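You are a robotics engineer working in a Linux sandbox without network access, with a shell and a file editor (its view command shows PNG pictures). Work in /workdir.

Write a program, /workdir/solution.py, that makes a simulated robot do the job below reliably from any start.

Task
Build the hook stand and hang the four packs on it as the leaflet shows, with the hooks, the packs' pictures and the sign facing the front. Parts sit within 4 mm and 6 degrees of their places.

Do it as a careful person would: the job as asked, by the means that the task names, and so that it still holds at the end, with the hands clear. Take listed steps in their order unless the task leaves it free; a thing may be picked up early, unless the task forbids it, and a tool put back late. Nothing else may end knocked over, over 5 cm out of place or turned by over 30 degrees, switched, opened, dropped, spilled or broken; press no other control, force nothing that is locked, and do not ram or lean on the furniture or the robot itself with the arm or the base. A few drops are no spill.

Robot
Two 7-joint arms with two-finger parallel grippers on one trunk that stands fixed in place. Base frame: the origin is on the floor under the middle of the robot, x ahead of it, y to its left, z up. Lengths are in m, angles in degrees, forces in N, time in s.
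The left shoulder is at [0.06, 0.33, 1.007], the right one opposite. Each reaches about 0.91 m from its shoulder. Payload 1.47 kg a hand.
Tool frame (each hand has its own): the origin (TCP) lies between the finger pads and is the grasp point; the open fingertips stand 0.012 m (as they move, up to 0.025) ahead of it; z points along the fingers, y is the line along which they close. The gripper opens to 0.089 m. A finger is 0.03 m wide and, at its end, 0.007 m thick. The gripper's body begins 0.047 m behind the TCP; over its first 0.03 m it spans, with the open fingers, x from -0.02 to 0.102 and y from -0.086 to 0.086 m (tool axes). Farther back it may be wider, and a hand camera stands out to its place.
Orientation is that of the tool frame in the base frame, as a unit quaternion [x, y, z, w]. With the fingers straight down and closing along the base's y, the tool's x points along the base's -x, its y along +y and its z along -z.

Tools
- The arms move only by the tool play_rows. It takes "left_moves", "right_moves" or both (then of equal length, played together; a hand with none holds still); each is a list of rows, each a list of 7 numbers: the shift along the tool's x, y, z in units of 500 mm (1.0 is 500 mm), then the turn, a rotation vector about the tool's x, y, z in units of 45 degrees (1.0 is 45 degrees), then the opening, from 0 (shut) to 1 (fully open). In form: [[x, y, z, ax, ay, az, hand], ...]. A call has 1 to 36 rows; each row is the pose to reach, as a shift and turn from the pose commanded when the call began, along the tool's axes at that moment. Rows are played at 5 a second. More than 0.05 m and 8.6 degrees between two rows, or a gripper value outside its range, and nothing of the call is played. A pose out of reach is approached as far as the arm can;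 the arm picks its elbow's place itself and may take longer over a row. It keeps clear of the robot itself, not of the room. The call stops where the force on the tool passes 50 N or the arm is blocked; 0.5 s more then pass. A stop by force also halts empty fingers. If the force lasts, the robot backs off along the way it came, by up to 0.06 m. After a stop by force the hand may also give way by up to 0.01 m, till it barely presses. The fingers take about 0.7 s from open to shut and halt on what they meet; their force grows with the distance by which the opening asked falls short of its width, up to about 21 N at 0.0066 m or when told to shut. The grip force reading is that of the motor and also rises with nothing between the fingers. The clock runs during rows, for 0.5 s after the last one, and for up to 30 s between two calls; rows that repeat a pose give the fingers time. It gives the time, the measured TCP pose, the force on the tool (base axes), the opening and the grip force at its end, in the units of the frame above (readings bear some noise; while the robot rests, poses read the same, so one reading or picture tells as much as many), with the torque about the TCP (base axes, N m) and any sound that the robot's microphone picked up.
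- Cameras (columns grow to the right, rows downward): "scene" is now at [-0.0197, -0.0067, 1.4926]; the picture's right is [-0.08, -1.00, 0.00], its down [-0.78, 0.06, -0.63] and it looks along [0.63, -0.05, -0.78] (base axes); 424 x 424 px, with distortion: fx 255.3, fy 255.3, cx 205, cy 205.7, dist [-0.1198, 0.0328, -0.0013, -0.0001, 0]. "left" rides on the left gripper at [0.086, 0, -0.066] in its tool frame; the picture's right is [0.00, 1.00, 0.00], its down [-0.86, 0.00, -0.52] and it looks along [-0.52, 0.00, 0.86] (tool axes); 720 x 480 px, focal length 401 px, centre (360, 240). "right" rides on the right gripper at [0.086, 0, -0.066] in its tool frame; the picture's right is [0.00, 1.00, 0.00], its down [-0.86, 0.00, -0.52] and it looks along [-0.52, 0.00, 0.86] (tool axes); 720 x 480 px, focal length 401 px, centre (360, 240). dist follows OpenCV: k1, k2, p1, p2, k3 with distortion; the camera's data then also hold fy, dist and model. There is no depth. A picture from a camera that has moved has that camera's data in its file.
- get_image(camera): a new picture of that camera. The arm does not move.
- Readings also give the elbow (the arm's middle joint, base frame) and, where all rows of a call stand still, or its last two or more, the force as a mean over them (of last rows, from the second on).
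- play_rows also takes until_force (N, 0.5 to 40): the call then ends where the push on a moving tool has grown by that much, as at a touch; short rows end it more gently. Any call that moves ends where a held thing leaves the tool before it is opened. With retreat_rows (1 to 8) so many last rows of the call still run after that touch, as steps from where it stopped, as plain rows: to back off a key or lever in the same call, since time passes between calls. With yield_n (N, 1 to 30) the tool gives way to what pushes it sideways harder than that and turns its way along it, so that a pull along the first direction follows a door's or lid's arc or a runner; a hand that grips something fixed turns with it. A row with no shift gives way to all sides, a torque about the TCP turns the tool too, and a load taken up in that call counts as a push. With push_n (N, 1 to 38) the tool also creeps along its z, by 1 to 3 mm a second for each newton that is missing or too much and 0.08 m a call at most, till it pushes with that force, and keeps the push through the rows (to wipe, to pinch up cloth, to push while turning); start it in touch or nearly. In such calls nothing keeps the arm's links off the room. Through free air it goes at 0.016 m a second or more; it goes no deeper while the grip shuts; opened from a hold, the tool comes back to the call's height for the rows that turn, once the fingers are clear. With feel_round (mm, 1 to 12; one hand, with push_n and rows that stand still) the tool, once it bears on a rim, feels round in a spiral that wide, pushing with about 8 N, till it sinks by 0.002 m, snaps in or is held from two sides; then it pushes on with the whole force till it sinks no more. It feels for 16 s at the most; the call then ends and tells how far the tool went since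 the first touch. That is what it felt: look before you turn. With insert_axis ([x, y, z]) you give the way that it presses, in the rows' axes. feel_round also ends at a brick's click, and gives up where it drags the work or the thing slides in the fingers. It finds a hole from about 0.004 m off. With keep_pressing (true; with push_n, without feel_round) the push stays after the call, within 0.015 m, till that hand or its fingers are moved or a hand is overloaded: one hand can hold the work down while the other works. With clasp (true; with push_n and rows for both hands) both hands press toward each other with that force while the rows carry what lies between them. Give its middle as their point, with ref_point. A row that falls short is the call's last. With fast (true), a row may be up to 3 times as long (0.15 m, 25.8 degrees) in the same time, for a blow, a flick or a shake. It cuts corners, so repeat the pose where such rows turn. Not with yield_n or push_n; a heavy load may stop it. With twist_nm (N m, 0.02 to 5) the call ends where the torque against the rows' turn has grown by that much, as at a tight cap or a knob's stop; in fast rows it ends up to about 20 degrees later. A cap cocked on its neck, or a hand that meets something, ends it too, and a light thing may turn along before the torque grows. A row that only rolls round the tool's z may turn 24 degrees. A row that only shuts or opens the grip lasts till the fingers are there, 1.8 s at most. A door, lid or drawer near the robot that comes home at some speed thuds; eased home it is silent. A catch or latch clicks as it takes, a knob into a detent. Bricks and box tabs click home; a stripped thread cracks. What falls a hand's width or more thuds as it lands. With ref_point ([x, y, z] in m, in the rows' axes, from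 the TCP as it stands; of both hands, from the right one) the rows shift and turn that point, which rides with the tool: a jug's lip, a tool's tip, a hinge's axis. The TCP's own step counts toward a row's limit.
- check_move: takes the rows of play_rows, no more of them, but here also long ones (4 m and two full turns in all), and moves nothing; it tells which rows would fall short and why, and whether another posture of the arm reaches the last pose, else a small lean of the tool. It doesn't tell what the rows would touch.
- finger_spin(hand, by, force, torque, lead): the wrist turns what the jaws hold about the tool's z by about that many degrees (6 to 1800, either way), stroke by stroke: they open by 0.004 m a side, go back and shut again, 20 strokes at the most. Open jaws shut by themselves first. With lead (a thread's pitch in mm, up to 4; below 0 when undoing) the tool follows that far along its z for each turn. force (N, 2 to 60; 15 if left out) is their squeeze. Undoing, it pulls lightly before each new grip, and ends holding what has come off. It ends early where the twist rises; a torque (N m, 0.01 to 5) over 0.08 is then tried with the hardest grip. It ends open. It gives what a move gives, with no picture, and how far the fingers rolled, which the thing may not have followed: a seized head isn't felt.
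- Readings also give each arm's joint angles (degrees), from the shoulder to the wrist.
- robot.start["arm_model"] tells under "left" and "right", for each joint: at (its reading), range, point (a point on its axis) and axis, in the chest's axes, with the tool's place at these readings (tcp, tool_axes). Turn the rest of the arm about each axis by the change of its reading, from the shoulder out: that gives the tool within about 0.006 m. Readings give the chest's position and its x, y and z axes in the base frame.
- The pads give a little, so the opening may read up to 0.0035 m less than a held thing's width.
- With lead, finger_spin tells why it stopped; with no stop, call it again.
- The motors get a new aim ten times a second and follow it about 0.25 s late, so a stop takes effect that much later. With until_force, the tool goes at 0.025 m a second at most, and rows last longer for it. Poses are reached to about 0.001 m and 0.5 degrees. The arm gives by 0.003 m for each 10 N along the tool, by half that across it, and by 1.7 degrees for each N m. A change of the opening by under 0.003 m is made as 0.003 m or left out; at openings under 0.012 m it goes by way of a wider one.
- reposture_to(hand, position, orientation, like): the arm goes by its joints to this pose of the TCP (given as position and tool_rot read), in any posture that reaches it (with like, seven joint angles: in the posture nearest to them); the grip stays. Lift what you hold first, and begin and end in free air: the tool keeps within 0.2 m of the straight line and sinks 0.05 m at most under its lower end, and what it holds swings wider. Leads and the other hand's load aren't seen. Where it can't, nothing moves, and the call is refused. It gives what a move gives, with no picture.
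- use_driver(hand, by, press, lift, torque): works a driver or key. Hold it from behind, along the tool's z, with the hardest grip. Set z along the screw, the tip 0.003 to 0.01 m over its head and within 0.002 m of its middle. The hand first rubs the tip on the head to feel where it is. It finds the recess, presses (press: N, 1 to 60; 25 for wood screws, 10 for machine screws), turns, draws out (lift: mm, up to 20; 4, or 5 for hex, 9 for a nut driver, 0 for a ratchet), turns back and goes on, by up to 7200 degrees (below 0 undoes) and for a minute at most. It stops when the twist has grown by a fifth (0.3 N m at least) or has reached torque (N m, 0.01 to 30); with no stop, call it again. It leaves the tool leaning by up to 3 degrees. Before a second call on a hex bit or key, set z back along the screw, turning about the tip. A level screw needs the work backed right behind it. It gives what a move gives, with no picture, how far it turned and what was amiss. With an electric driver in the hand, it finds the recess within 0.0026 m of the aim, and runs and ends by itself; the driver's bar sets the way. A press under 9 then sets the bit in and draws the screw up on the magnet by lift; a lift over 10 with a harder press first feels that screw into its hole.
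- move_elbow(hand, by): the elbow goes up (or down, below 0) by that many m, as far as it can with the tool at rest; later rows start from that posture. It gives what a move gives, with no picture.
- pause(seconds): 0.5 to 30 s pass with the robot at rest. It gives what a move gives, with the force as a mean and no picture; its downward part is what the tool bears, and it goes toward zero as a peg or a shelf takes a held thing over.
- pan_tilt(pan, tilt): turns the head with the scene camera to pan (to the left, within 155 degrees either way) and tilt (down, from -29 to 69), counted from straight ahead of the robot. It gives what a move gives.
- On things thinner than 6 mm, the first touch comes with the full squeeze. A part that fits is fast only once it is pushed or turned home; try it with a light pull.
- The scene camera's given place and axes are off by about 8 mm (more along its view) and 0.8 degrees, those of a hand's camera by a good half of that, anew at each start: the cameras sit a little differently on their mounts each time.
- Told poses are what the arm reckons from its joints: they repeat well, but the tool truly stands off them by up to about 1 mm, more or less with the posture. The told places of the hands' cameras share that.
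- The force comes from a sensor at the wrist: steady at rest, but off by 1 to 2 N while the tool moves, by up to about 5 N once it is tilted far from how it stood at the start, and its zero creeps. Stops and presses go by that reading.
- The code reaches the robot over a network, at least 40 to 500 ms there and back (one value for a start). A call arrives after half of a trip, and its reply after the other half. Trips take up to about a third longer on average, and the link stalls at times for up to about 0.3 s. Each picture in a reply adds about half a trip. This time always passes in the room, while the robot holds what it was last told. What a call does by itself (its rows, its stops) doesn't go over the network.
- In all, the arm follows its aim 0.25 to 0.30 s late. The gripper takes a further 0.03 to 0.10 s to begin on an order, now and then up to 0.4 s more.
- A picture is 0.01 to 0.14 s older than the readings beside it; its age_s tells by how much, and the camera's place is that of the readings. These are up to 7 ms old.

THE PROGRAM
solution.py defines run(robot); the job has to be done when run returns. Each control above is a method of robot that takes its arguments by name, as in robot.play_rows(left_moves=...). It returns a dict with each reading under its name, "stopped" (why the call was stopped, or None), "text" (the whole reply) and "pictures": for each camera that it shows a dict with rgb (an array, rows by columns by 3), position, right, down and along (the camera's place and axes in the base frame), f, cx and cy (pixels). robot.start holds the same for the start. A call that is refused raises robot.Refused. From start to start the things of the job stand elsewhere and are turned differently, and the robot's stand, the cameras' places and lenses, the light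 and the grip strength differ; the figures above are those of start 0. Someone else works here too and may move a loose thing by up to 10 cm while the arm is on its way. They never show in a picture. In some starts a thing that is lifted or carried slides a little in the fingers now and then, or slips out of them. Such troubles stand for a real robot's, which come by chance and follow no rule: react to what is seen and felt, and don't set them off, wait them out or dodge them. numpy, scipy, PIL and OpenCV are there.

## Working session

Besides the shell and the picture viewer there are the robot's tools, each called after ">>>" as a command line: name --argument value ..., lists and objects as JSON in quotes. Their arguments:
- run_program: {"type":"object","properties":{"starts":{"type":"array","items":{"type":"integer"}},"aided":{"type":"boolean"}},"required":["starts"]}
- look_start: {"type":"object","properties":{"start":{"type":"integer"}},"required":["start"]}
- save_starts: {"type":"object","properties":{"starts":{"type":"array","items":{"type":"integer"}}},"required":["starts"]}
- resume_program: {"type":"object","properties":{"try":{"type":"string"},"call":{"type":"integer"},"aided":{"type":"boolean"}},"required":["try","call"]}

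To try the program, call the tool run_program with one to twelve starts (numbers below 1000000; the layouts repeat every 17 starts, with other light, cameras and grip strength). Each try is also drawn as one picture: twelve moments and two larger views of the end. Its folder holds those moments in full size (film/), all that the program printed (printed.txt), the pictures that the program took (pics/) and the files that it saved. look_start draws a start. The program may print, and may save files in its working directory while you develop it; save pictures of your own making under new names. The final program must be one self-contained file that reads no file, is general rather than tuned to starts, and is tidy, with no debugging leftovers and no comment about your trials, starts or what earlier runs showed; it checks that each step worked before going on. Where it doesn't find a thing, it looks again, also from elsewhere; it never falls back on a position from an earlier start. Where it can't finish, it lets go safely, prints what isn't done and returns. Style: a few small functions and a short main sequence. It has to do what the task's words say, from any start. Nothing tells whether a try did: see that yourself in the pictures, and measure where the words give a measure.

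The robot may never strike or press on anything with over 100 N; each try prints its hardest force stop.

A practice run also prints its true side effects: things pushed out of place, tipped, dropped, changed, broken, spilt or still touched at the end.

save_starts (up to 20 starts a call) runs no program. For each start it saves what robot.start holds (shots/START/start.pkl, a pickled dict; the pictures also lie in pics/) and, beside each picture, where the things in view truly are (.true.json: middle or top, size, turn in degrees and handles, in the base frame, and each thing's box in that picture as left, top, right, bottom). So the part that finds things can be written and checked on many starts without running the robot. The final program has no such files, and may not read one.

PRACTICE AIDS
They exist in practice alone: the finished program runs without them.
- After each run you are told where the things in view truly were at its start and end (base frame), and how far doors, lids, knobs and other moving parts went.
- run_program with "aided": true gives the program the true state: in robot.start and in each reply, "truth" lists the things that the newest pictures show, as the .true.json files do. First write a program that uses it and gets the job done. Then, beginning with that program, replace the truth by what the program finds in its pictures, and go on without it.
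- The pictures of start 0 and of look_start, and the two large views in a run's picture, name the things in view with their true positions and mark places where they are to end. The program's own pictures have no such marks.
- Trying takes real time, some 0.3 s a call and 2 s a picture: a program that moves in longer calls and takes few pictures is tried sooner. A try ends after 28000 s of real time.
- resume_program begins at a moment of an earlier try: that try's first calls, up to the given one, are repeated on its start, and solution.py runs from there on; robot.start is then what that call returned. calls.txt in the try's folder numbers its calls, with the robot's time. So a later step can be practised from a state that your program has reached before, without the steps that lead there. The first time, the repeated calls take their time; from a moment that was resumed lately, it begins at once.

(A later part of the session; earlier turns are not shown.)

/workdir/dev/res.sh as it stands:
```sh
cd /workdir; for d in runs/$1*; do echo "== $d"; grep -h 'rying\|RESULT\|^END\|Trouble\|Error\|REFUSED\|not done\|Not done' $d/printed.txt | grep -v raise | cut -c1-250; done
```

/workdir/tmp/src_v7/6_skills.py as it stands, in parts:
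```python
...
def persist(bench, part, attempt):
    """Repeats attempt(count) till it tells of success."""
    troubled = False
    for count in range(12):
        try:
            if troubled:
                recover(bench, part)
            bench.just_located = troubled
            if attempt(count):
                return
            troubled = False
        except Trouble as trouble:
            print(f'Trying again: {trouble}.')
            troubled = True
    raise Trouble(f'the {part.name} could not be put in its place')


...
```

>>> run_program --starts '[51,52,54,56,58,59,60,62,63,64,66,67]' --aided true

```text
start 51: the program ran to its end; ended at 1632 s after 807 calls; force stops 0; side effects: none; picture: runs/026_start51/film.png
truly, at the start (base frame, m): stand base middle [0.814, -0.133, 0.765], turned 122.0 degrees; stand post middle [0.625, 0.32, 0.853], turned -61.0 degrees; stand post middle [0.668, 0.241, 0.853], turned -61.0 degrees; cross bar middle [0.615, -0.059, 0.753], turned 80.0 degrees; display hook middle [0.519, 0.294, 0.78], turned -61.0 degrees; display hook middle [0.542, 0.251, 0.78], turned -61.0 degrees; display hook middle [0.565, 0.209, 0.78], turned -61.0 degrees; display hook middle [0.588, 0.167, 0.78], turned -61.0 degrees; hair tie pack middle [0.586, -0.497, 0.788], turned -73.0 degrees; dental floss pack middle [0.639, -0.285, 0.788], turned 177.0 degrees; plaster pack middle [0.553, -0.254, 0.788], turned -78.0 degrees; lip balm pack middle [0.663, -0.476, 0.788], turned -167.0 degrees; offer sign middle [0.503, -0.126, 0.769], turned 89.0 degrees; parts board middle [0.594, 0.252, 0.765], turned -61.0 degrees
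truly, at the end (base frame, m): stand base middle [0.579, -0.095, 0.765], turned 101.0 degrees; stand post middle [0.576, -0.233, 0.849], turned -79.0 degrees; stand post middle [0.525, 0.032, 0.849], turned -79.0 degrees; cross bar middle [0.551, -0.101, 0.921], turned -79.0 degrees; display hook middle [0.563, 0.002, 0.919], turned 101.0 degrees; display hook middle [0.575, -0.064, 0.919], turned 101.0 degrees; display hook middle [0.587, -0.128, 0.919], turned 101.0 degrees; display hook middle [0.6, -0.193, 0.919], turned 101.0 degrees; hair tie pack middle [0.606, -0.191, 0.874], turned -79.0 degrees; dental floss pack middle [0.594, -0.126, 0.874], turned 101.0 degrees; plaster pack middle [0.582, -0.062, 0.874], turned 101.0 degrees; lip balm pack middle [0.568, 0.003, 0.874], turned 101.0 degrees; offer sign middle [0.552, -0.1, 0.959], turned -79.0 degrees

start 52: the program ran to its end; ended at 699 s after 434 calls; force stops 0; side effects: none; picture: runs/026_start52/film.png
truly, at the start (base frame, m): stand base middle [0.672, 0.102, 0.765], turned -67.0 degrees; stand post middle [0.629, 0.533, 0.853], turned -68.0 degrees; stand post middle [0.663, 0.45, 0.853], turned -68.0 degrees; cross bar middle [0.516, 0.104, 0.753], turned -94.0 degrees; display hook middle [0.522, 0.519, 0.78], turned -68.0 degrees; display hook middle [0.54, 0.474, 0.78], turned -68.0 degrees; display hook middle [0.558, 0.43, 0.78], turned -68.0 degrees; display hook middle [0.576, 0.385, 0.78], turned -68.0 degrees; hair tie pack middle [0.527, -0.164, 0.788], turned -85.0 degrees; dental floss pack middle [0.744, -0.161, 0.788], turned -128.0 degrees; plaster pack middle [0.627, -0.137, 0.788], turned 34.0 degrees; lip balm pack middle [0.644, -0.292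, 0.788], turned -47.0 degrees; offer sign middle [0.457, 0.033, 0.769], turned 91.0 degrees; parts board middle [0.591, 0.469, 0.765], turned -68.0 degrees
truly, at the end (base frame, m): stand base middle [0.62, 0.149, 0.765], turned -54.0 degrees; stand post middle [0.564, 0.276, 0.849], turned -54.0 degrees; stand post middle [0.724, 0.058, 0.849], turned -54.0 degrees; cross bar middle [0.644, 0.166, 0.921], turned -54.0 degrees; display hook middle [0.679, 0.068, 0.918], turned -54.0 degrees; display hook middle [0.639, 0.121, 0.918], turned -54.0 degrees; display hook middle [0.601, 0.174, 0.918], turned -54.0 degrees; display hook middle [0.561, 0.228, 0.918], turned -54.0 degrees; hair tie pack middle [0.556, 0.224, 0.874], turned -54.0 degrees; dental floss pack middle [0.596, 0.171, 0.874], turned -54.0 degrees; plaster pack middle [0.636, 0.118, 0.874], turned -54.0 degrees; lip balm pack middle [0.674, 0.064, 0.874], turned -54.0 degrees; offer sign middle [0.642, 0.166, 0.959], turned -54.0 degrees

start 54: the program ran to its end; ended at 825 s after 514 calls; force stops 0; side effects: none; picture: runs/026_start54/film.png
truly, at the start (base frame, m): stand base middle [0.671, -0.057, 0.765], turned 94.0 degrees; stand post middle [0.832, 0.27, 0.853], turned -111.0 degrees; stand post middle [0.8, 0.186, 0.853], turned -111.0 degrees; cross bar middle [0.565, 0.0, 0.753], turned -90.0 degrees; display hook middle [0.744, 0.333, 0.78], turned -111.0 degrees; display hook middle [0.727, 0.288, 0.78], turned -111.0 degrees; display hook middle [0.71, 0.243, 0.78], turned -111.0 degrees; display hook middle [0.693, 0.199, 0.78], turned -111.0 degrees; hair tie pack middle [0.491, -0.237, 0.788], turned 62.0 degrees; dental floss pack middle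 [0.759, -0.309, 0.788], turned -100.0 degrees; plaster pack middle [0.558, -0.195, 0.788], turned -110.0 degrees; lip balm pack middle [0.762, -0.399, 0.788], turned -113.0 degrees; offer sign middle [0.484, -0.023, 0.769], turned 81.0 degrees
truly, at the end (base frame, m): stand base middle [0.526, -0.028, 0.765], turned 87.0 degrees; stand post middle [0.491, -0.162, 0.849], turned -93.0 degrees; stand post middle [0.503, 0.108, 0.849], turned -93.0 degrees; cross bar middle [0.498, -0.027, 0.921], turned -93.0 degrees; display hook middle [0.533, 0.07, 0.919], turned 87.0 degrees; display hook middle [0.53, 0.005, 0.919], turned 87.0 degrees; display hook middle [0.527, -0.06, 0.919], turned 87.0 degrees; display hook middle [0.524, -0.128, 0.919], turned 87.0 degrees; hair tie pack middle [0.531, -0.127, 0.875], turned 87.0 degrees; dental floss pack middle [0.532, -0.06, 0.875], turned 87.0 degrees; plaster pack middle [0.535, 0.005, 0.875], turned 87.0 degrees; lip balm pack middle [0.536, 0.07, 0.875], turned 87.0 degrees; offer sign middle [0.499, -0.027, 0.959], turned 87.0 degrees

start 56: the program ran to its end; ended at 874 s after 548 calls; force stops 0; side effects: none; picture: runs/026_start56/film.png
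truly, at the start (base frame, m): stand base middle [0.744, -0.132, 0.765], turned 99.0 degrees; stand post middle [0.754, 0.279, 0.853], turned -66.0 degrees; stand post middle [0.791, 0.197, 0.853], turned -66.0 degrees; cross bar middle [0.575, -0.186, 0.753], turned -84.0 degrees; display hook middle [0.646, 0.26, 0.78], turned -66.0 degrees; display hook middle [0.666, 0.216, 0.78], turned -66.0 degrees; display hook middle [0.686, 0.172, 0.78], turned -66.0 degrees; display hook middle [0.706, 0.129, 0.78], turned -66.0 degrees; hair tie pack middle [0.733, -0.49, 0.788], turned -50.0 degrees; dental floss pack middle [0.681, -0.363, 0.788], turned -106.0 degrees; plaster pack middle [0.562, -0.383, 0.788], turned -87.0 degrees; lip balm pack middle [0.791, -0.385, 0.788], turned -105.0 degrees; offer sign middle [0.487, -0.107, 0.769], turned 80.0 degrees
truly, at the end (base frame, m): stand base middle [0.548, -0.089, 0.765], turned 101.0 degrees; stand post middle [0.545, -0.227, 0.849], turned -169.0 degrees; stand post middle [0.494, 0.038, 0.849], turned -79.0 degrees; cross bar middle [0.52, -0.094, 0.921], turned -79.0 degrees; display hook middle [0.532, 0.008, 0.919], turned 101.0 degrees; display hook middle [0.544, -0.057, 0.919], turned 101.0 degrees; display hook middle [0.557, -0.121, 0.919], turned 101.0 degrees; display hook middle [0.569, -0.187, 0.919], turned 101.0 degrees; hair tie pack middle [0.576, -0.185, 0.874], turned 101.0 degrees; dental floss pack middle [0.564, -0.119, 0.874], turned 101.0 degrees; plaster pack middle [0.55, -0.056, 0.874], turned 101.0 degrees; lip balm pack middle [0.537, 0.009, 0.874], turned 101.0 degrees; offer sign middle [0.521, -0.094, 0.959], turned 101.0 degrees

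start 58: the program ran to its end; ended at 855 s after 534 calls; force stops 0; side effects: none; picture: runs/026_start58/film.png
truly, at the start (base frame, m): stand base middle [0.673, -0.027, 0.765], turned -145.0 degrees; stand post middle [0.649, 0.325, 0.853], turned -117.0 degrees; stand post middle [0.607, 0.245, 0.853], turned -117.0 degrees; cross bar middle [0.46, -0.124, 0.753], turned -96.0 degrees; display hook middle [0.568, 0.398, 0.78], turned -117.0 degrees; display hook middle [0.546, 0.355, 0.78], turned -117.0 degrees; display hook middle [0.524, 0.313, 0.78], turned -117.0 degrees; display hook middle [0.502, 0.27, 0.78], turned -117.0 degrees; hair tie pack middle [0.531, -0.414, 0.788], turned -143.0 degrees; dental floss pack middle [0.626, -0.219, 0.788], turned -63.0 degrees; plaster pack middle [0.449, -0.35, 0.788], turned -136.0 degrees; lip balm pack middle [0.716, -0.31, 0.788], turned -93.0 degrees; offer sign middle [0.387, -0.09, 0.769], turned -82.0 degrees; parts board middle [0.575, 0.313, 0.765], turned -117.0 degrees
truly, at the end (base frame, m): stand base middle [0.496, 0.013, 0.765], turned -101.0 degrees; stand post middle [0.55, 0.14, 0.849], turned -101.0 degrees; stand post middle [0.5, -0.125, 0.849], turned -101.0 degrees; cross bar middle [0.524, 0.007, 0.921], turned -101.0 degrees; display hook middle [0.476, -0.083, 0.919], turned -101.0 degrees; display hook middle [0.488, -0.02, 0.919], turned -101.0 degrees; display hook middle [0.501, 0.046, 0.919], turned -101.0 degrees; display hook middle [0.513, 0.111, 0.919], turned -101.0 degrees; hair tie pack middle [0.506, 0.113, 0.874], turned -101.0 degrees; dental floss pack middle [0.494, 0.047, 0.874], turned -101.0 degrees; plaster pack middle [0.481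, -0.019, 0.874], turned -101.0 degrees; lip balm pack middle [0.469, -0.082, 0.874], turned -101.0 degrees; offer sign middle [0.523, 0.007, 0.959], turned -101.0 degrees

start 59: the program ran to its end; ended at 1020 s after 583 calls; force stops 0; side effects: none; picture: runs/026_start59/film.png
truly, at the start (base frame, m): stand base middle [0.741, 0.127, 0.765], turned 77.0 degrees; stand post middle [0.643, 0.379, 0.853], turned -124.0 degrees; cross bar middle [0.587, 0.093, 0.753], turned 101.0 degrees; display hook middle [0.622, 0.535, 0.78], turned -124.0 degrees; display hook middle [0.595, 0.495, 0.78], turned -124.0 degrees; display hook middle [0.568, 0.456, 0.78], turned -124.0 degrees; display hook middle [0.541, 0.416, 0.78], turned -124.0 degrees; hair tie pack middle [0.53, -0.18, 0.788], turned -53.0 degrees; dental floss pack middle [0.661, -0.097, 0.788], turned -97.0 degrees; plaster pack middle [0.59, -0.09, 0.788], turned -109.0 degrees; lip balm pack middle [0.703, -0.298, 0.788], turned 72.0 degrees; offer sign middle [0.505, 0.102, 0.769], turned -91.0 degrees; parts board middle [0.619, 0.45, 0.765], turned -124.0 degrees
truly, at the end (base frame, m): stand base middle [0.563, 0.122, 0.765], turned 76.0 degrees; stand post middle [0.501, -0.002, 0.849], turned -104.0 degrees; stand post middle [0.569, 0.26, 0.849], turned -104.0 degrees; cross bar middle [0.536, 0.128, 0.921], turned -104.0 degrees; display hook middle [0.59, 0.216, 0.919], turned 76.0 degrees; display hook middle [0.573, 0.152, 0.919], turned 76.0 degrees; display hook middle [0.557, 0.088, 0.919], turned 76.0 degrees; display hook middle [0.54, 0.024, 0.919], turned 76.0 degrees; hair tie pack middle [0.545, 0.023, 0.874], turned 75.0 degrees; dental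 floss pack middle [0.562, 0.087, 0.874], turned 76.0 degrees; plaster pack middle [0.58, 0.15, 0.875], turned 76.0 degrees; lip balm pack middle [0.597, 0.214, 0.875], turned 75.0 degrees; offer sign middle [0.537, 0.128, 0.959], turned 76.0 degrees

start 60: the program ran to its end; ended at 1204 s after 869 calls; force stops 0; side effects: none; picture: runs/026_start60/film.png
truly, at the start (base frame, m): stand base middle [0.533, -0.011, 0.765], turned 89.0 degrees; stand post middle [0.562, 0.37, 0.853], turned -109.0 degrees; stand post middle [0.533, 0.284, 0.853], turned -109.0 degrees; cross bar middle [0.774, 0.11, 0.753], turned -66.0 degrees; display hook middle [0.47, 0.429, 0.78], turned -109.0 degrees; display hook middle [0.455, 0.384, 0.78], turned -109.0 degrees; display hook middle [0.44, 0.338, 0.78], turned -109.0 degrees; display hook middle [0.424, 0.293, 0.78], turned -109.0 degrees; hair tie pack middle [0.589, -0.242, 0.788], turned 57.0 degrees; dental floss pack middle [0.674, -0.252, 0.788], turned -48.0 degrees; plaster pack middle [0.42, -0.134, 0.788], turned -21.0 degrees; lip balm pack middle [0.684, -0.191, 0.788], turned -99.0 degrees; offer sign middle [0.366, 0.058, 0.769], turned -88.0 degrees; parts board middle [0.49, 0.346, 0.765], turned -109.0 degrees
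truly, at the end (base frame, m): stand base middle [0.533, -0.011, 0.765], turned 89.0 degrees; stand post middle [0.5, -0.146, 0.849], turned -91.0 degrees; stand post middle [0.506, 0.124, 0.849], turned -91.0 degrees; cross bar middle [0.503, -0.011, 0.921], turned -91.0 degrees; display hook middle [0.535, 0.086, 0.92], turned 89.0 degrees; display hook middle [0.534, 0.02, 0.92], turned 89.0 degrees; display hook middle [0.533, -0.046, 0.92], turned 89.0 degrees; display hook middle [0.375, -0.473, 0.749], turned 180.0 degrees; hair tie pack middle [0.589, -0.242, 0.788], turned 57.0 degrees; dental floss pack middle [0.674, -0.252, 0.788], turned -48.0 degrees; plaster pack middle [0.42, -0.134, 0.788], turned -21.0 degrees; lip balm pack middle [0.684, -0.191, 0.788], turned -99.0 degrees; offer sign middle [0.366, 0.058, 0.769], turned -88.0 degrees; parts board middle [0.491, 0.346, 0.765], turned -109.0 degrees

start 62: the program ran to its end; ended at 919 s after 574 calls; force stops 0; side effects: none; picture: runs/026_start62/film.png
truly, at the start (base frame, m): stand base middle [0.575, -0.044, 0.765], turned -98.0 degrees; stand post middle [0.673, 0.314, 0.853], turned -90.0 degrees; stand post middle [0.674, 0.224, 0.853], turned -90.0 degrees; cross bar middle [0.444, 0.025, 0.753], turned -91.0 degrees; display hook middle [0.568, 0.341, 0.78], turned -90.0 degrees; display hook middle [0.568, 0.293, 0.78], turned -90.0 degrees; display hook middle [0.569, 0.245, 0.78], turned -90.0 degrees; display hook middle [0.569, 0.197, 0.78], turned -90.0 degrees; hair tie pack middle [0.457, -0.39, 0.788], turned -101.0 degrees; dental floss pack middle [0.572, -0.29, 0.788], turned 130.0 degrees; plaster pack middle [0.407, -0.261, 0.788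], turned -135.0 degrees; lip balm pack middle [0.635, -0.297, 0.788], turned -83.0 degrees; offer sign middle [0.374, 0.022, 0.769], turned -85.0 degrees; parts board middle [0.614, 0.269, 0.765], turned -90.0 degrees
truly, at the end (base frame, m): stand base middle [0.575, -0.044, 0.765], turned -98.0 degrees; stand post middle [0.622, 0.085, 0.849], turned -98.0 degrees; stand post middle [0.586, -0.182, 0.849], turned -98.0 degrees; cross bar middle [0.603, -0.048, 0.921], turned -98.0 degrees; display hook middle [0.56, -0.141, 0.918], turned -98.0 degrees; display hook middle [0.569, -0.076, 0.918], turned -98.0 degrees; display hook middle [0.578, -0.011, 0.918], turned -98.0 degrees; display hook middle [0.587, 0.055, 0.918], turned -98.0 degrees; hair tie pack middle [0.582, 0.056, 0.874], turned -98.0 degrees; dental floss pack middle [0.572, -0.01, 0.874], turned -98.0 degrees; plaster pack middle [0.564, -0.075, 0.874], turned -98.0 degrees; lip balm pack middle [0.556, -0.141, 0.874], turned -97.0 degrees; offer sign middle [0.602, -0.049, 0.959], turned -98.0 degrees

start 63: the program ran to its end; ended at 729 s after 457 calls; force stops 0; side effects: none; picture: runs/026_start63/film.png
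truly, at the start (base frame, m): stand base middle [0.695, -0.008, 0.765], turned -175.0 degrees; stand post middle [0.691, 0.401, 0.853], turned -62.0 degrees; stand post middle [0.733, 0.322, 0.853], turned -62.0 degrees; cross bar middle [0.441, 0.002, 0.753], turned -90.0 degrees; display hook middle [0.585, 0.375, 0.78], turned -62.0 degrees; display hook middle [0.608, 0.333, 0.78], turned -62.0 degrees; display hook middle [0.63, 0.291, 0.78], turned -62.0 degrees; display hook middle [0.653, 0.248, 0.78], turned -62.0 degrees; hair tie pack middle [0.504, -0.272, 0.788], turned -102.0 degrees; dental floss pack middle [0.572, -0.163, 0.788], turned -82.0 degrees; plaster pack middle [0.66, -0.295, 0.788], turned -118.0 degrees; lip balm pack middle [0.799, -0.328, 0.788], turned 38.0 degrees; offer sign middle [0.487, 0.039, 0.769], turned 86.0 degrees; parts board middle [0.659, 0.333, 0.765], turned -62.0 degrees
truly, at the end (base frame, m): stand base middle [0.633, 0.059, 0.765], turned -145.0 degrees; stand post middle [0.76, 0.113, 0.849], turned -55.0 degrees; stand post middle [0.539, -0.042, 0.849], turned -145.0 degrees; cross bar middle [0.649, 0.036, 0.921], turned -145.0 degrees; display hook middle [0.551, 0.004, 0.919], turned -145.0 degrees; display hook middle [0.604, 0.042, 0.919], turned -145.0 degrees; display hook middle [0.658, 0.08, 0.919], turned -145.0 degrees; display hook middle [0.713, 0.118, 0.919], turned -145.0 degrees; hair tie pack middle [0.709, 0.124, 0.874], turned -145.0 degrees; dental floss pack middle [0.654, 0.086, 0.874], turned -144.0 degrees; plaster pack middle [0.601, 0.046, 0.874], turned -145.0 degrees; lip balm pack middle [0.546, 0.009, 0.874], turned -145.0 degrees; offer sign middle [0.649, 0.037, 0.959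], turned -145.0 degrees

start 64: the program ran to its end; ended at 793 s after 501 calls; force stops 0; side effects: none; picture: runs/026_start64/film.png
truly, at the start (base frame, m): stand base middle [0.739, -0.115, 0.765], turned -90.0 degrees; stand post middle [0.679, 0.297, 0.853], turned -66.0 degrees; stand post middle [0.716, 0.215, 0.853], turned -66.0 degrees; cross bar middle [0.546, -0.114, 0.753], turned -103.0 degrees; display hook middle [0.572, 0.279, 0.78], turned -66.0 degrees; display hook middle [0.592, 0.235, 0.78], turned -66.0 degrees; display hook middle [0.611, 0.192, 0.78], turned -66.0 degrees; display hook middle [0.63, 0.148, 0.78], turned -66.0 degrees; hair tie pack middle [0.654, -0.346, 0.788], turned -85.0 degrees; dental floss pack middle [0.601, -0.355, 0.788], turned -90.0 degrees; plaster pack middle [0.535, -0.311, 0.788], turned -117.0 degrees; lip balm pack middle [0.715, -0.332, 0.788], turned -50.0 degrees; offer sign middle [0.453, -0.153, 0.769], turned -82.0 degrees; parts board middle [0.643, 0.232, 0.765], turned -66.0 degrees
truly, at the end (base frame, m): stand base middle [0.506, -0.078, 0.765], turned -87.0 degrees; stand post middle [0.529, 0.058, 0.849], turned -87.0 degrees; stand post middle [0.542, -0.211, 0.849], turned -87.0 degrees; cross bar middle [0.535, -0.076, 0.921], turned -87.0 degrees; display hook middle [0.509, -0.176, 0.919], turned -87.0 degrees; display hook middle [0.506, -0.11, 0.919], turned -87.0 degrees; display hook middle [0.503, -0.044, 0.919], turned -87.0 degrees; display hook middle [0.499, 0.022, 0.919], turned -87.0 degrees; hair tie pack middle [0.494, 0.023, 0.874], turned -87.0 degrees; dental floss pack middle [0.496, -0.045, 0.874], turned -87.0 degrees; plaster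 pack middle [0.5, -0.11, 0.874], turned -87.0 degrees; lip balm pack middle [0.503, -0.177, 0.874], turned -88.0 degrees; offer sign middle [0.534, -0.077, 0.959], turned -87.0 degrees

start 66: the program ran to its end; ended at 782 s after 462 calls; force stops 0; side effects: none; picture: runs/026_start66/film.png
truly, at the start (base frame, m): stand base middle [0.761, 0.05, 0.765], turned 37.0 degrees; stand post middle [0.726, 0.385, 0.853], turned -87.0 degrees; stand post middle [0.73, 0.295, 0.853], turned -87.0 degrees; cross bar middle [0.541, 0.07, 0.753], turned -85.0 degrees; display hook middle [0.619, 0.407, 0.78], turned -87.0 degrees; display hook middle [0.622, 0.359, 0.78], turned -87.0 degrees; display hook middle [0.624, 0.311, 0.78], turned -87.0 degrees; display hook middle [0.626, 0.263, 0.78], turned -87.0 degrees; hair tie pack middle [0.559, -0.412, 0.788], turned 96.0 degrees; dental floss pack middle [0.727, -0.26, 0.788], turned -77.0 degrees; plaster pack middle [0.676, -0.325, 0.788], turned -82.0 degrees; lip balm pack middle [0.719, -0.409, 0.788], turned -120.0 degrees; offer sign middle [0.45, 0.093, 0.769], turned -76.0 degrees; parts board middle [0.668, 0.337, 0.765], turned -87.0 degrees
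truly, at the end (base frame, m): stand base middle [0.524, -0.078, 0.765], turned 73.0 degrees; stand post middle [0.457, -0.199, 0.849], turned -107.0 degrees; stand post middle [0.534, 0.06, 0.849], turned -107.0 degrees; cross bar middle [0.497, -0.069, 0.921], turned -107.0 degrees; display hook middle [0.554, 0.016, 0.919], turned 73.0 degrees; display hook middle [0.535, -0.047, 0.919], turned 73.0 degrees; display hook middle [0.516, -0.109, 0.919], turned 73.0 degrees; display hook middle [0.497, -0.173, 0.919], turned 73.0 degrees; hair tie pack middle [0.504, -0.174, 0.874], turned 73.0 degrees; dental floss pack middle [0.521, -0.111, 0.874], turned 73.0 degrees; plaster pack middle [0.54, -0.048, 0.874], turned 73.0 degrees; lip balm pack middle [0.558, 0.015, 0.874], turned 74.0 degrees; offer sign middle [0.498, -0.07, 0.959], turned 73.0 degrees

start 67: the program ran to its end; ended at 766 s after 428 calls; force stops 0; side effects: none; picture: runs/026_start67/film.png
truly, at the start (base frame, m): stand base middle [0.71, 0.088, 0.765], turned -74.0 degrees; stand post middle [0.805, 0.44, 0.853], turned -94.0 degrees; stand post middle [0.799, 0.351, 0.853], turned -94.0 degrees; cross bar middle [0.574, 0.126, 0.753], turned -92.0 degrees; display hook middle [0.702, 0.474, 0.78], turned -94.0 degrees; display hook middle [0.699, 0.426, 0.78], turned -94.0 degrees; hair tie pack middle [0.715, -0.319, 0.788], turned 59.0 degrees; dental floss pack middle [0.666, -0.194, 0.788], turned -64.0 degrees; plaster pack middle [0.566, -0.145, 0.788], turned -133.0 degrees; lip balm pack middle [0.763, -0.204, 0.788], turned -92.0 degrees; offer sign middle [0.483, 0.007, 0.769], turned 97.0 degrees
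truly, at the end (base frame, m): stand base middle [0.637, 0.138, 0.765], turned -51.0 degrees; stand post middle [0.575, 0.261, 0.849], turned -51.0 degrees; stand post middle [0.745, 0.051, 0.849], turned -141.0 degrees; cross bar middle [0.659, 0.155, 0.921], turned -51.0 degrees; display hook middle [0.698, 0.059, 0.919], turned -51.0 degrees; display hook middle [0.656, 0.111, 0.919], turned -51.0 degrees; display hook middle [0.615, 0.163, 0.919], turned -51.0 degrees; display hook middle [0.574, 0.213, 0.919], turned -51.0 degrees; hair tie pack middle [0.571, 0.21, 0.874], turned -51.0 degrees; dental floss pack middle [0.61, 0.158, 0.874], turned -51.0 degrees; plaster pack middle [0.652, 0.108, 0.874], turned -51.0 degrees; lip balm pack middle [0.693, 0.056, 0.874], turned -51.0 degrees; offer sign middle [0.658, 0.155, 0.959], turned -51.0 degrees
```

```bash
cd /workdir; sh dev/res.sh 026 | sed 's/RESULT //; s/post/P/g; s/hook/H/g; s/pack/K/g; s/Trying again/TA/' | uniq -c | cut -c6-215
```

```text
 1 == runs/026_start51
 2 TA: the right arm was stopped (right hand): the held thing left the tool; the commanded pose is now the measured one.
 1 TA: the stand is not where it was.
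 1 BAD P 0,-1,0/0/1 P 0,-1,0/0/0 bar -1,-1,0/0/2 H -1,-2,-1/0/5 H -1,-1,-1/0/5 H -2,-1,-1/0/5 H -1,-2,-1/0/5 K 0,0,-2/-180/1 K 0,-1,-2/0/0 K -1,-1,-2/0/0 K -1,0,-2/0/0 sign 0,-3,0/-180/2
 1 END calls 805 real 1565 cpu 398
 1 == runs/026_start52
 1 BAD P -1,0,0/0/0 P 0,0,0/0/0 bar 0,-1,0/0/3 H 0,0,-2/0/6 H 2,0,-2/0/6 H 1,-1,-2/0/6 H 1,0,-2/0/6 K 1,1,-2/0/1 K 1,2,-2/0/1 K 1,3,-2/0/1 K 1,1,-2/0/1 sign -1,-2,0/0/3
 1 END calls 432 real 700 cpu 63
 1 == runs/026_start54
 1 TA: the right arm was stopped (right hand): the held thing left the tool; the commanded pose is now the measured one.
 1 OK P 0,-1,0/0/0 P 0,-1,0/0/0 bar 0,-2,0/0/1 H -1,-2,-1/0/4 H 1,-2,-1/0/4 H 0,-2,-1/0/4 H -1,-2,-1/0/4 K 0,-1,-1/0/1 K 1,1,-1/0/1 K 0,0,-1/0/1 K -1,2,-1/0/1 sign 0,-3,0/0/1
 1 END calls 512 real 791 cpu 82
 1 == runs/026_start56
 3   REFUSED rePure_to it found no way there; nothing moved
 1 TA: the fingers did not get hold of the cross bar.
 1 OK P 0,-1,0/0/1 P 0,-1,0/0/1 bar 0,-2,0/0/1 H -1,-2,-1/0/4 H 0,-2,-1/0/4 H -1,-2,-1/0/4 H -1,-2,-1/0/4 K -1,-1,-2/0/1 K 1,-2,-2/0/1 K -1,0,-2/0/1 K -1,0,-2/0/1 sign 0,-3,0/0/1
 1 END calls 543 real 833 cpu 73
 1 == runs/026_start58
 1 TA: the stand is not where it was.
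 1 OK P 0,0,0/0/1 P 0,0,0/0/0 bar 1,-1,0/0/2 H 0,-1,-1/0/4 H 0,-1,-1/0/4 H 1,-1,-1/0/4 H -1,-1,-1/0/4 K -1,-1,-2/0/1 K 0,0,-2/0/1 K 1,-1,-2/0/1 K -1,-1,-2/0/1 sign 1,-2,0/0/2
 1 END calls 532 real 829 cpu 77
 1 == runs/026_start59
 1 TA: the sign has slipped out of the fingers.
 1 TA: the cross bar is not where it was.
 1   REFUSED rePure_to it found no way there; nothing moved
 1 OK P -1,-1,0/0/1 P 0,-1,0/0/1 bar -1,-2,0/0/2 H -2,-2,-1/0/4 H -1,-2,-1/0/4 H -1,-2,-1/0/4 H -1,-2,-1/0/4 K -1,1,-2/-1/1 K -1,0,-2/0/1 K -2,-1,-1/0/1 K -1,-2,-1/-1/1 sign -1,-3,0/0/2
 1 END calls 580 real 923 cpu 110
 1 == runs/026_start60
 1 TA: the left arm was stopped (left hand): the held thing left the tool; the commanded pose is now the measured one.
 1   REFUSED rePure_to it found no way there; nothing moved
 7 TA: the H 1 does not go home.
 1 Stopped: the H 1 could not be put in its place. Not done: H 1, red K, yellow K, green K, purple K, sign.
 1 BAD P -1,0,0/0/0 P -1,0,0/0/0 bar -1,0,0/0/0 H 64,0,0/0/3 H -2,0,0/0/3 H -2,0,0/0/3 H -2,1,0/0/3 K -131,-53,-88/-32/0 K -205,-138,-88/-137/0 K -158,118,-88/-110/0 K -276,-147,-88/172/0 sign 65,138,-190/-177/
 1 END calls 866 real 1296 cpu 115
 1 == runs/026_start62
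 4 TA: the yellow K has slid too far in the fingers.
 1 BAD P 1,-1,0/0/0 P 0,-1,0/0/1 bar 0,-2,0/0/4 H -1,-1,-2/0/6 H 0,-1,-2/0/6 H 0,-1,-2/0/6 H -1,-1,-2/0/6 K -1,2,-2/0/1 K 0,0,-2/0/1 K -1,1,-2/0/1 K 0,2,-2/1/1 sign 1,-3,0/0/4
 1 END calls 572 real 929 cpu 88
 1 == runs/026_start63
 3   REFUSED rePure_to it found no way there; nothing moved
 1 OK P 0,-1,0/0/1 P 0,-1,0/0/1 bar 0,-2,0/0/2 H 0,-2,-1/0/4 H 0,-2,-1/0/4 H 1,-2,-1/0/4 H 0,-2,-1/0/4 K -1,-2,-2/0/1 K 0,-2,-2/1/1 K 1,0,-2/0/1 K 1,-1,-2/0/1 sign 0,-3,0/0/2
 1 END calls 452 real 717 cpu 64
 1 == runs/026_start64
 1 OK P 0,0,0/0/1 P 0,0,0/0/0 bar -1,-1,0/0/2 H -1,-2,-1/0/5 H -1,-1,-1/0/5 H -1,-1,-1/0/5 H -1,-1,-1/0/5 K -2,1,-2/0/2 K 0,0,-2/0/0 K -1,0,-2/0/0 K 0,0,-2/-1/2 sign 0,-2,0/0/2
 1 END calls 499 real 767 cpu 68
 1 == runs/026_start66
 1 OK P 0,0,0/0/1 P 0,0,0/0/1 bar 1,-2,0/0/3 H 0,-1,-1/0/5 H 1,-1,-1/0/5 H 0,-1,-1/0/5 H 0,-1,-1/0/5 K 1,0,-2/0/0 K 1,1,-2/0/0 K 0,1,-2/0/0 K 0,2,-2/1/0 sign 0,-3,0/0/3
 1 END calls 460 real 762 cpu 62
 1 == runs/026_start67
 1 OK P 0,-1,0/0/0 P 1,-1,0/0/1 bar 1,-2,0/0/2 H 1,-1,-1/0/4 H 0,-1,-1/0/5 H 0,-2,-1/0/5 H 1,-2,-1/0/5 K 2,2,-2/0/1 K 0,0,-2/0/1 K 0,1,-2/0/0 K 0,0,-2/0/0 sign 0,-3,0/0/2
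 1 END calls 426 real 735 cpu 63
```

```bash
cd /workdir && cat dev/tl.sh dev/ov.py; grep -n "sign\|red pack\|LOCATE\|rying" runs/026_start51/printed.txt | cut -c1-170 | head -90
```

```text
# tail of log before traceback: tl.sh run n
cd /workdir; echo "== $1"; grep -v '^ *$' runs/$1/printed.txt | sed '/^Traceback/,$d' | tail -${2:-10} | sed 's/play_rows //; s/until_force/uf/; s/  */ /g' | cut -c1-${3:-170}
import cv2,sys,glob,numpy as np,os
# usage: run n[:cx,cy] ...   (crop centre in 720x480 upright coords -> 2x crop)
if os.path.exists('/workdir/tmp/a.png'): os.remove('/workdir/tmp/a.png')
d=glob.glob(f'/workdir/runs/{sys.argv[1]}*')[0]; T=[]
for a in sys.argv[2:]:
    n,*c=a.split(':'); im=cv2.imread(f'{d}/ov{int(n):03d}.jpg')
    if c: x,y=[int(v)*2 for v in c[0].split(',')]; im=cv2.copyMakeBorder(im,200,200,300,300,0)[y:y+400,x:x+600]
    else: im=cv2.resize(im,(600,400),interpolation=cv2.INTER_AREA)
    im=im.copy(); cv2.putText(im,n,(5,390),0,.6,(0,0,255),2); T.append(im)
w=min(len(T),2 if len(T)<=4 else 3)
while len(T)%w: T.append(T[0]*0)
cv2.imwrite('/workdir/tmp/a.png',np.vstack([np.hstack(T[i:i+w]) for i in range(0,len(T),w)]))
1:  v49 best sign 1 0.52 [ 364.8 -254.1  769. ] err [-138.2 -128.1    0. ] yaw -92.6 tilt 0.0/0 cpu 36
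2:  v52 best sign 1 0.79 [ 498.3 -127.6  769. ] err [-4.7 -1.6  0. ] yaw 179.9 tilt 0.0/0 cpu 37
25:  v52 best red pack 24 0.20 [ 583.7 -504.3  788.6] err [-2.3 -7.3  0.6] yaw 179.9 tilt 0.0/0 cpu 71
26:  v78 best red pack 24 0.20 [ 583.7 -504.3  788.6] err [-2.3 -7.3  0.6] yaw 179.9 tilt 0.0/0 cpu 73
27:  v75 best red pack 24 0.35 [ 593.  -496.3  788.1] err [7.  0.7 0.1] yaw 0.5 tilt 0.0/0 cpu 74
28:  v43 best red pack 24 0.29 [ 591.7 -494.8  788.5] err [5.7 2.2 0.5] yaw -1.9 tilt 0.0/0 cpu 76
29:  v69 best red pack 24 0.29 [ 591.7 -494.8  788.5] err [5.7 2.2 0.5] yaw -1.9 tilt 0.0/0 cpu 77
30:  v49 best red pack 24 0.34 [ 593.  -496.6  788.4] err [7.  0.4 0.4] yaw 0.3 tilt 0.0/0 cpu 78
31:  v17 best red pack 24 0.23 [ 585.8 -494.5  788.5] err [-0.2  2.5  0.5] yaw -18.9 tilt 0.0/0 cpu 80
32:  v46 best red pack 24 0.35 [ 593.  -496.3  788. ] err [7.  0.7 0. ] yaw 0.5 tilt 0.0/0 cpu 81
33:  v72 best red pack 24 0.36 [ 593.  -496.3  788.1] err [7.  0.7 0.1] yaw 0.5 tilt 0.0/0 cpu 83
34:  v20 best red pack 24 0.37 [ 593.1 -496.2  788.1] err [7.1 0.8 0.1] yaw 0.6 tilt 0.0/0 cpu 84
35:  v23 best red pack 24 0.06 [522.5 -39.7 788.5] err [-63.5 457.3   0.5] yaw -24.2 tilt 0.0/0 cpu 86
36:  v10 best red pack 24 0.07 [525.8  -2.9 788.5] err [-60.2 494.1   0.5] yaw -22.5 tilt 0.0/0 cpu 88
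37:  v36 best red pack 24 0.05 [527.2  16.  788.5] err [-58.8 513.    0.5] yaw -24.8 tilt 0.0/0 cpu 89
38:  v62 best red pack 24 0.06 [525.4  12.3 788.6] err [-60.6 509.3   0.6] yaw -17.5 tilt 0.0/0 cpu 91
39:  v4 best red pack 24 0.00 [525.4  12.3 788.6] err [-60.6 509.3   0.6] yaw -17.5 tilt 0.0/0 cpu 91
40:  v7 best red pack 24 0.00 [525.4  12.3 788.6] err [-60.6 509.3   0.6] yaw -17.5 tilt 0.0/0 cpu 91
41:  v13 best red pack 24 0.00 [525.4  12.3 788.6] err [-60.6 509.3   0.6] yaw -17.5 tilt 0.0/0 cpu 91
42:  v26 best red pack 24 0.00 [525.4  12.3 788.6] err [-60.6 509.3   0.6] yaw -17.5 tilt 0.0/0 cpu 91
43:  v30 best red pack 24 0.00 [525.4  12.3 788.6] err [-60.6 509.3   0.6] yaw -17.5 tilt 0.0/0 cpu 91
44:  v33 best red pack 24 0.00 [525.4  12.3 788.6] err [-60.6 509.3   0.6] yaw -17.5 tilt 0.0/0 cpu 91
45:  v39 best red pack 24 0.00 [525.4  12.3 788.6] err [-60.6 509.3   0.6] yaw -17.5 tilt 0.0/0 cpu 91
46:  v56 best red pack 24 0.00 [525.4  12.3 788.6] err [-60.6 509.3   0.6] yaw -17.5 tilt 0.0/0 cpu 91
47:  v59 best red pack 24 0.00 [525.4  12.3 788.6] err [-60.6 509.3   0.6] yaw -17.5 tilt 0.0/0 cpu 91
48:  v65 best red pack 24 0.00 [525.4  12.3 788.6] err [-60.6 509.3   0.6] yaw -17.5 tilt 0.0/0 cpu 91
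49:  v104 best red pack 1 0.89 [ 583.7 -504.4  788.5] err [-2.3 -7.4  0.5] yaw -179.9 tilt 0.0/0 cpu 92
174:TOW 163.65 [(0.135, 730.0, -81.0, 132), (-0.135, 613.0, -100.0, 85), (0.135, 573.0, -94.0, 102)] ['sign', 'cross bar', 'yellow pack', 'green pack']
175:#188 PLAN sign right w 4 at [-0.   0.  48.6] tilt 0 cam [-1.  0. -0.] cost 0.0 cpu 309
176:  v192 fit sign moved [-1.7  0.9 -0.1][-0.   0.   0.1] agree 0.97 err [1.  0.1 0.1] yaw 180.0 tilt 0.0/0 
180:  v204 fit sign moved [-0.3  0.5 -0. ][-0.  -0.   0.3] agree 0.94 err [ 0.4  0.8 -0. ] yaw -179.7 tilt 0.0/0 
206:#270 LOCATE base
214:#288 LOCATE base
221:#309 LOCATE base
370:#532 PLAN red pack right w 40 at [ 0.   1.7 81.7] tilt 10 cam [-0.  -1.   0.2] cost 0.0 cpu 353
371:  v537 fit red pack moved [ 1.5 -1.2  0.1][-0.  0.  0.] agree 0.51 err [1.  0.2 1.1] yaw -179.9 tilt 0.0/0 
376:  v546 best red pack 1 0.52 [ 662.2 -180.   879.4] err [ 1.2 -0.   0.4] yaw 179.8 tilt 0.2/0 cpu 354
377:  v546 best red pack 1 0.53 [ 662.2 -180.1  879.3] err [ 1.2 -0.1  0.3] yaw 179.8 tilt 0.2/0 cpu 355
378:  v546 track red pack moved [-0.4  0.1  0.3][-0.1  0.   0. ] agree 0.52 err [1.3 0.1 0.5] yaw 179.8 tilt 0.1/0  
382:  v549 best red pack 1 0.52 [ 641.5 -184.6  878.1] err [ 0.5 -0.6  0.1] yaw 179.8 tilt 0.2/0 cpu 355
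383:  v549 best red pack 1 0.52 [ 641.4 -184.6  878. ] err [ 0.4 -0.6  0. ] yaw 179.8 tilt 0.2/0 cpu 355
384:  v549 track red pack moved [-0.1  0.  -0. ][-0. -0.  0.] agree 0.52 err [ 0.5 -0.5  0.2] yaw 179.8 tilt 0.1/0  
389:  v553 best red pack 1 0.51 [ 605.6 -191.1  874.7] err [ 0.6 -0.1  0.7] yaw 179.8 tilt 0.2/0 cpu 355
390:  v553 best red pack 1 0.51 [ 605.5 -191.1  874.7] err [ 0.5 -0.1  0.7] yaw 179.8 tilt 0.2/0 cpu 356
391:  v553 track red pack moved [-0.1  0.  -0.1][-0.  0.  0.] agree 0.51 err [ 0.7 -0.   0.9] yaw 179.8 tilt 0.1/0  
392:  misfit red pack 1.6 0.2deg [1.4 0.3 0.7]
393:  v557 fit red pack moved [0. 0. 0.][-0. -0.  0.] agree 0.13 err [ 1.2 -1.3 -0.8] yaw 180.0 tilt 0.1/1 UNSEEN
394:#557 LOCATE red pack
395:  v565 best red pack 2 0.58 [ 606.8 -191.4  876. ] err [ 1.8 -0.4  1. ] yaw -179.8 tilt 0.9/1 cpu 358
396:  v568 best red pack 1 0.52 [ 605.1 -128.4  767.8] err [   0.1   62.6 -107.2] yaw -95.4 tilt 90.4/1 cpu 359
397:  v572 best red pack 1 0.02 [ 604.1 -127.1  767.4] err [  -0.9   63.9 -107.6] yaw -110.9 tilt 89.1/1 cpu 361
398:  v572 best red pack 1 0.17 [ 631.5 -191.7  795.3] err [ 26.5  -0.7 -79.7] yaw 148.7 tilt 1.2/1 cpu 361
399:  v568 best red pack 1 0.51 [ 620.3 -108.9  758.8] err [  15.3   82.1 -116.2] yaw 82.9 tilt 89.4/1 cpu 362
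401:  misfit red pack 2.0 0.9deg [ 0.3 -1.3 -1.7]
402:  misfit red pack 2.1 0.9deg [ 0.3 -1.3  1.8]
428:Trying again: the right arm was stopped (right hand): the held thing left the tool; the commanded pose is now the measured one.
429:#610 LOCATE base
439:  v619 fit red pack moved [-0.5 -0.5 -0.9][-0.   0.3  0.5] agree 0.75 err [ 0.7 -1.9  1.1] yaw -179.4 tilt 1.2/1 
442:#619 LOCATE yellow pack
452:Trying again: the right arm was stopped (right hand): the held thing left the tool; the commanded pose is now the measured one.
453:#647 LOCATE base
463:  v656 fit red pack moved [-0.4  0.  -0.6][-0.3  0.1  0.1] agree 0.62 err [ 0.8 -1.7 -0.5] yaw -179.3 tilt 1.4/1 
466:#656 LOCATE yellow pack
523:#754 PLAN sign right w 4 at [-0.   0.  48.6] tilt -0 cam [-1.  0. -0.] cost 0.0 cpu 392
524:  v758 fit sign moved [ 0.2  0.2 -0. ][-0.  -0.   0.1] agree 0.94 err [ 0.7  0.6 -0. ] yaw -179.7 tilt 0.0/0 
530:Trying again: the stand is not where it was.
531:#773 LOCATE base
541:  v781 fit red pack moved [-1.5  1.  -0.6][ 0.7 -0.4 -0.3] agree 0.69 err [ 0.9 -1.3 -1.6] yaw -179.5 tilt 0.6/1 
548:  v788 best sign 1 0.11 [ 549.4 -101.5 1013.7] err [ 0.4 -0.5  8.7] yaw -179.7 tilt 0.1/0 cpu 395
549:  v788 best sign 1 0.51 [ 549.3 -101.4 1003.1] err [ 0.3 -0.4 -1.9] yaw -179.7 tilt 0.2/0 cpu 396
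550:  v788 best sign 1 0.51 [ 549.3 -101.4 1003. ] err [ 0.3 -0.4 -2. ] yaw -179.7 tilt 0.2/0 cpu 396
551:  v788 track sign* moved [ -0.4   0.1 -10. ][0.  0.2 0.1] agree 0.51 err [ 0.3 -0.4 -1.9] yaw -179.7 tilt 0.2/0  [-2.5 -0.8  0.8][-0.2  0.2  0.1]
555:  v793 best sign 1 0.56 [ 550.  -101.2  982.3] err [-0.  -0.2 -1.7] yaw -179.7 tilt 0.3/0 cpu 396
556:  v793 best sign 1 0.56 [ 550.  -101.2  982.3] err [-0.  -0.2 -1.7] yaw -179.7 tilt 0.3/0 cpu 397
557:  v793 track sign* moved [-0.   0.  -0.2][-0.   0.1  0. ] agree 0.56 err [-0.  -0.2 -1.7] yaw -179.7 tilt 0.3/0  [-2.5 -1.1  0.8][-0.2  0.2  0.1]
562:  v799 best sign 1 0.49 [ 551.  -100.2  957.6] err [ 0.  -0.2 -1.4] yaw -179.7 tilt 0.1/0 cpu 397
563:  v799 best sign 1 0.49 [ 551.  -100.2  957.6] err [ 0.  -0.2 -1.4] yaw -179.7 tilt 0.2/0 cpu 398
564:  v799 track sign* moved [ 0.4 -0.1  0.1][-0.  -0.1  0. ] agree 0.49 err [ 0.  -0.2 -1.4] yaw -179.7 tilt 0.1/0  [-2.1 -0.5  1.2][-0.2  0.2  0. ]
565:  misfit sign 1.3 0.2deg [ 0.9 -0.2 -0.9]
566:  v803 fit sign moved [ 0.6 -1.1  0.2][ 1.  -0.8  0.2] agree 0.94 err [ 0.6 -0.5 -0.3] yaw -179.7 tilt 1.3/2 
567:  misfit sign 1.6 1.3deg [ 0.6 -1.1  0.2]
568:  misfit sign 1.6 1.3deg [ 0.6 -1.1  0.2]
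569:RESULT BAD post 0,-1,0/0/1 post 0,-1,0/0/0 bar -1,-1,0/0/2 hook -1,-2,-1/0/5 hook -1,-1,-1/0/5 hook -2,-1,-1/0/5 hook -1,-2,-1/0/5 pack 0,0,-2/-180/1 pack 0,-1,-2/0/0
```

```bash
cd /workdir && python3 dev/ov.py 026_start51 4 7 10 13 17 20 23 26 49; ls runs/026_start51/v0*.pkl | head -12 | tr '\n' ' '; ls dev; sed -n 3,24p runs/026_start51/printed.txt | cut -c1-120 | head -6
```

```text
runs/026_start51/v004.pkl runs/026_start51/v007.pkl runs/026_start51/v010.pkl runs/026_start51/v013.pkl runs/026_start51/v017.pkl runs/026_start51/v020.pkl runs/026_start51/v023.pkl runs/026_start51/v026.pkl runs/026_start51/v030.pkl runs/026_start51/v033.pkl runs/026_start51/v036.pkl runs/026_start51/v039.pkl crop.py
dims.py
dry.py
dry.sh
dryfall.py
dryfall.sh
exp1.py
exp1b.py
exp2.py
found.py
held.py
hist.py
inject.py
layouts.py
lib0.py
lib1.py
measure.py
mk.sh
mont.py
off.py
ortho.py
ov.py
packs.py
res.sh
slides.py
st.py
sub.py
t_col.py
t_feas.py
t_survey.py
tl.sh
tr.sh
why.py
wrap.py
x.sh
  v23 best cross bar 16 0.37 [614.8 -58.4 752.8] err [-0.2  0.6 -0.2] yaw 0.3 tilt 0.0/0 cpu 39
  v49 best cross bar 16 0.37 [614.9 -58.4 752.8] err [-0.1  0.6 -0.2] yaw 0.3 tilt 0.0/0 cpu 41
  v26 best cross bar 16 0.37 [614.8 -58.4 752.8] err [-0.2  0.6 -0.2] yaw 0.3 tilt 0.0/0 cpu 42
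  v10 best cross bar 16 0.37 [614.9 -58.4 752.8] err [-0.1  0.6 -0.2] yaw 0.3 tilt 0.0/0 cpu 44
  v20 best cross bar 16 0.10 [624.8 -50.  752.2] err [ 9.8  9.  -0.8] yaw 1.8 tilt 0.0/0 cpu 46
  v17 best cross bar 16 0.23 [611.  -57.5 753.1] err [-4.   1.5  0.1] yaw 1.6 tilt 0.0/0 cpu 49
```

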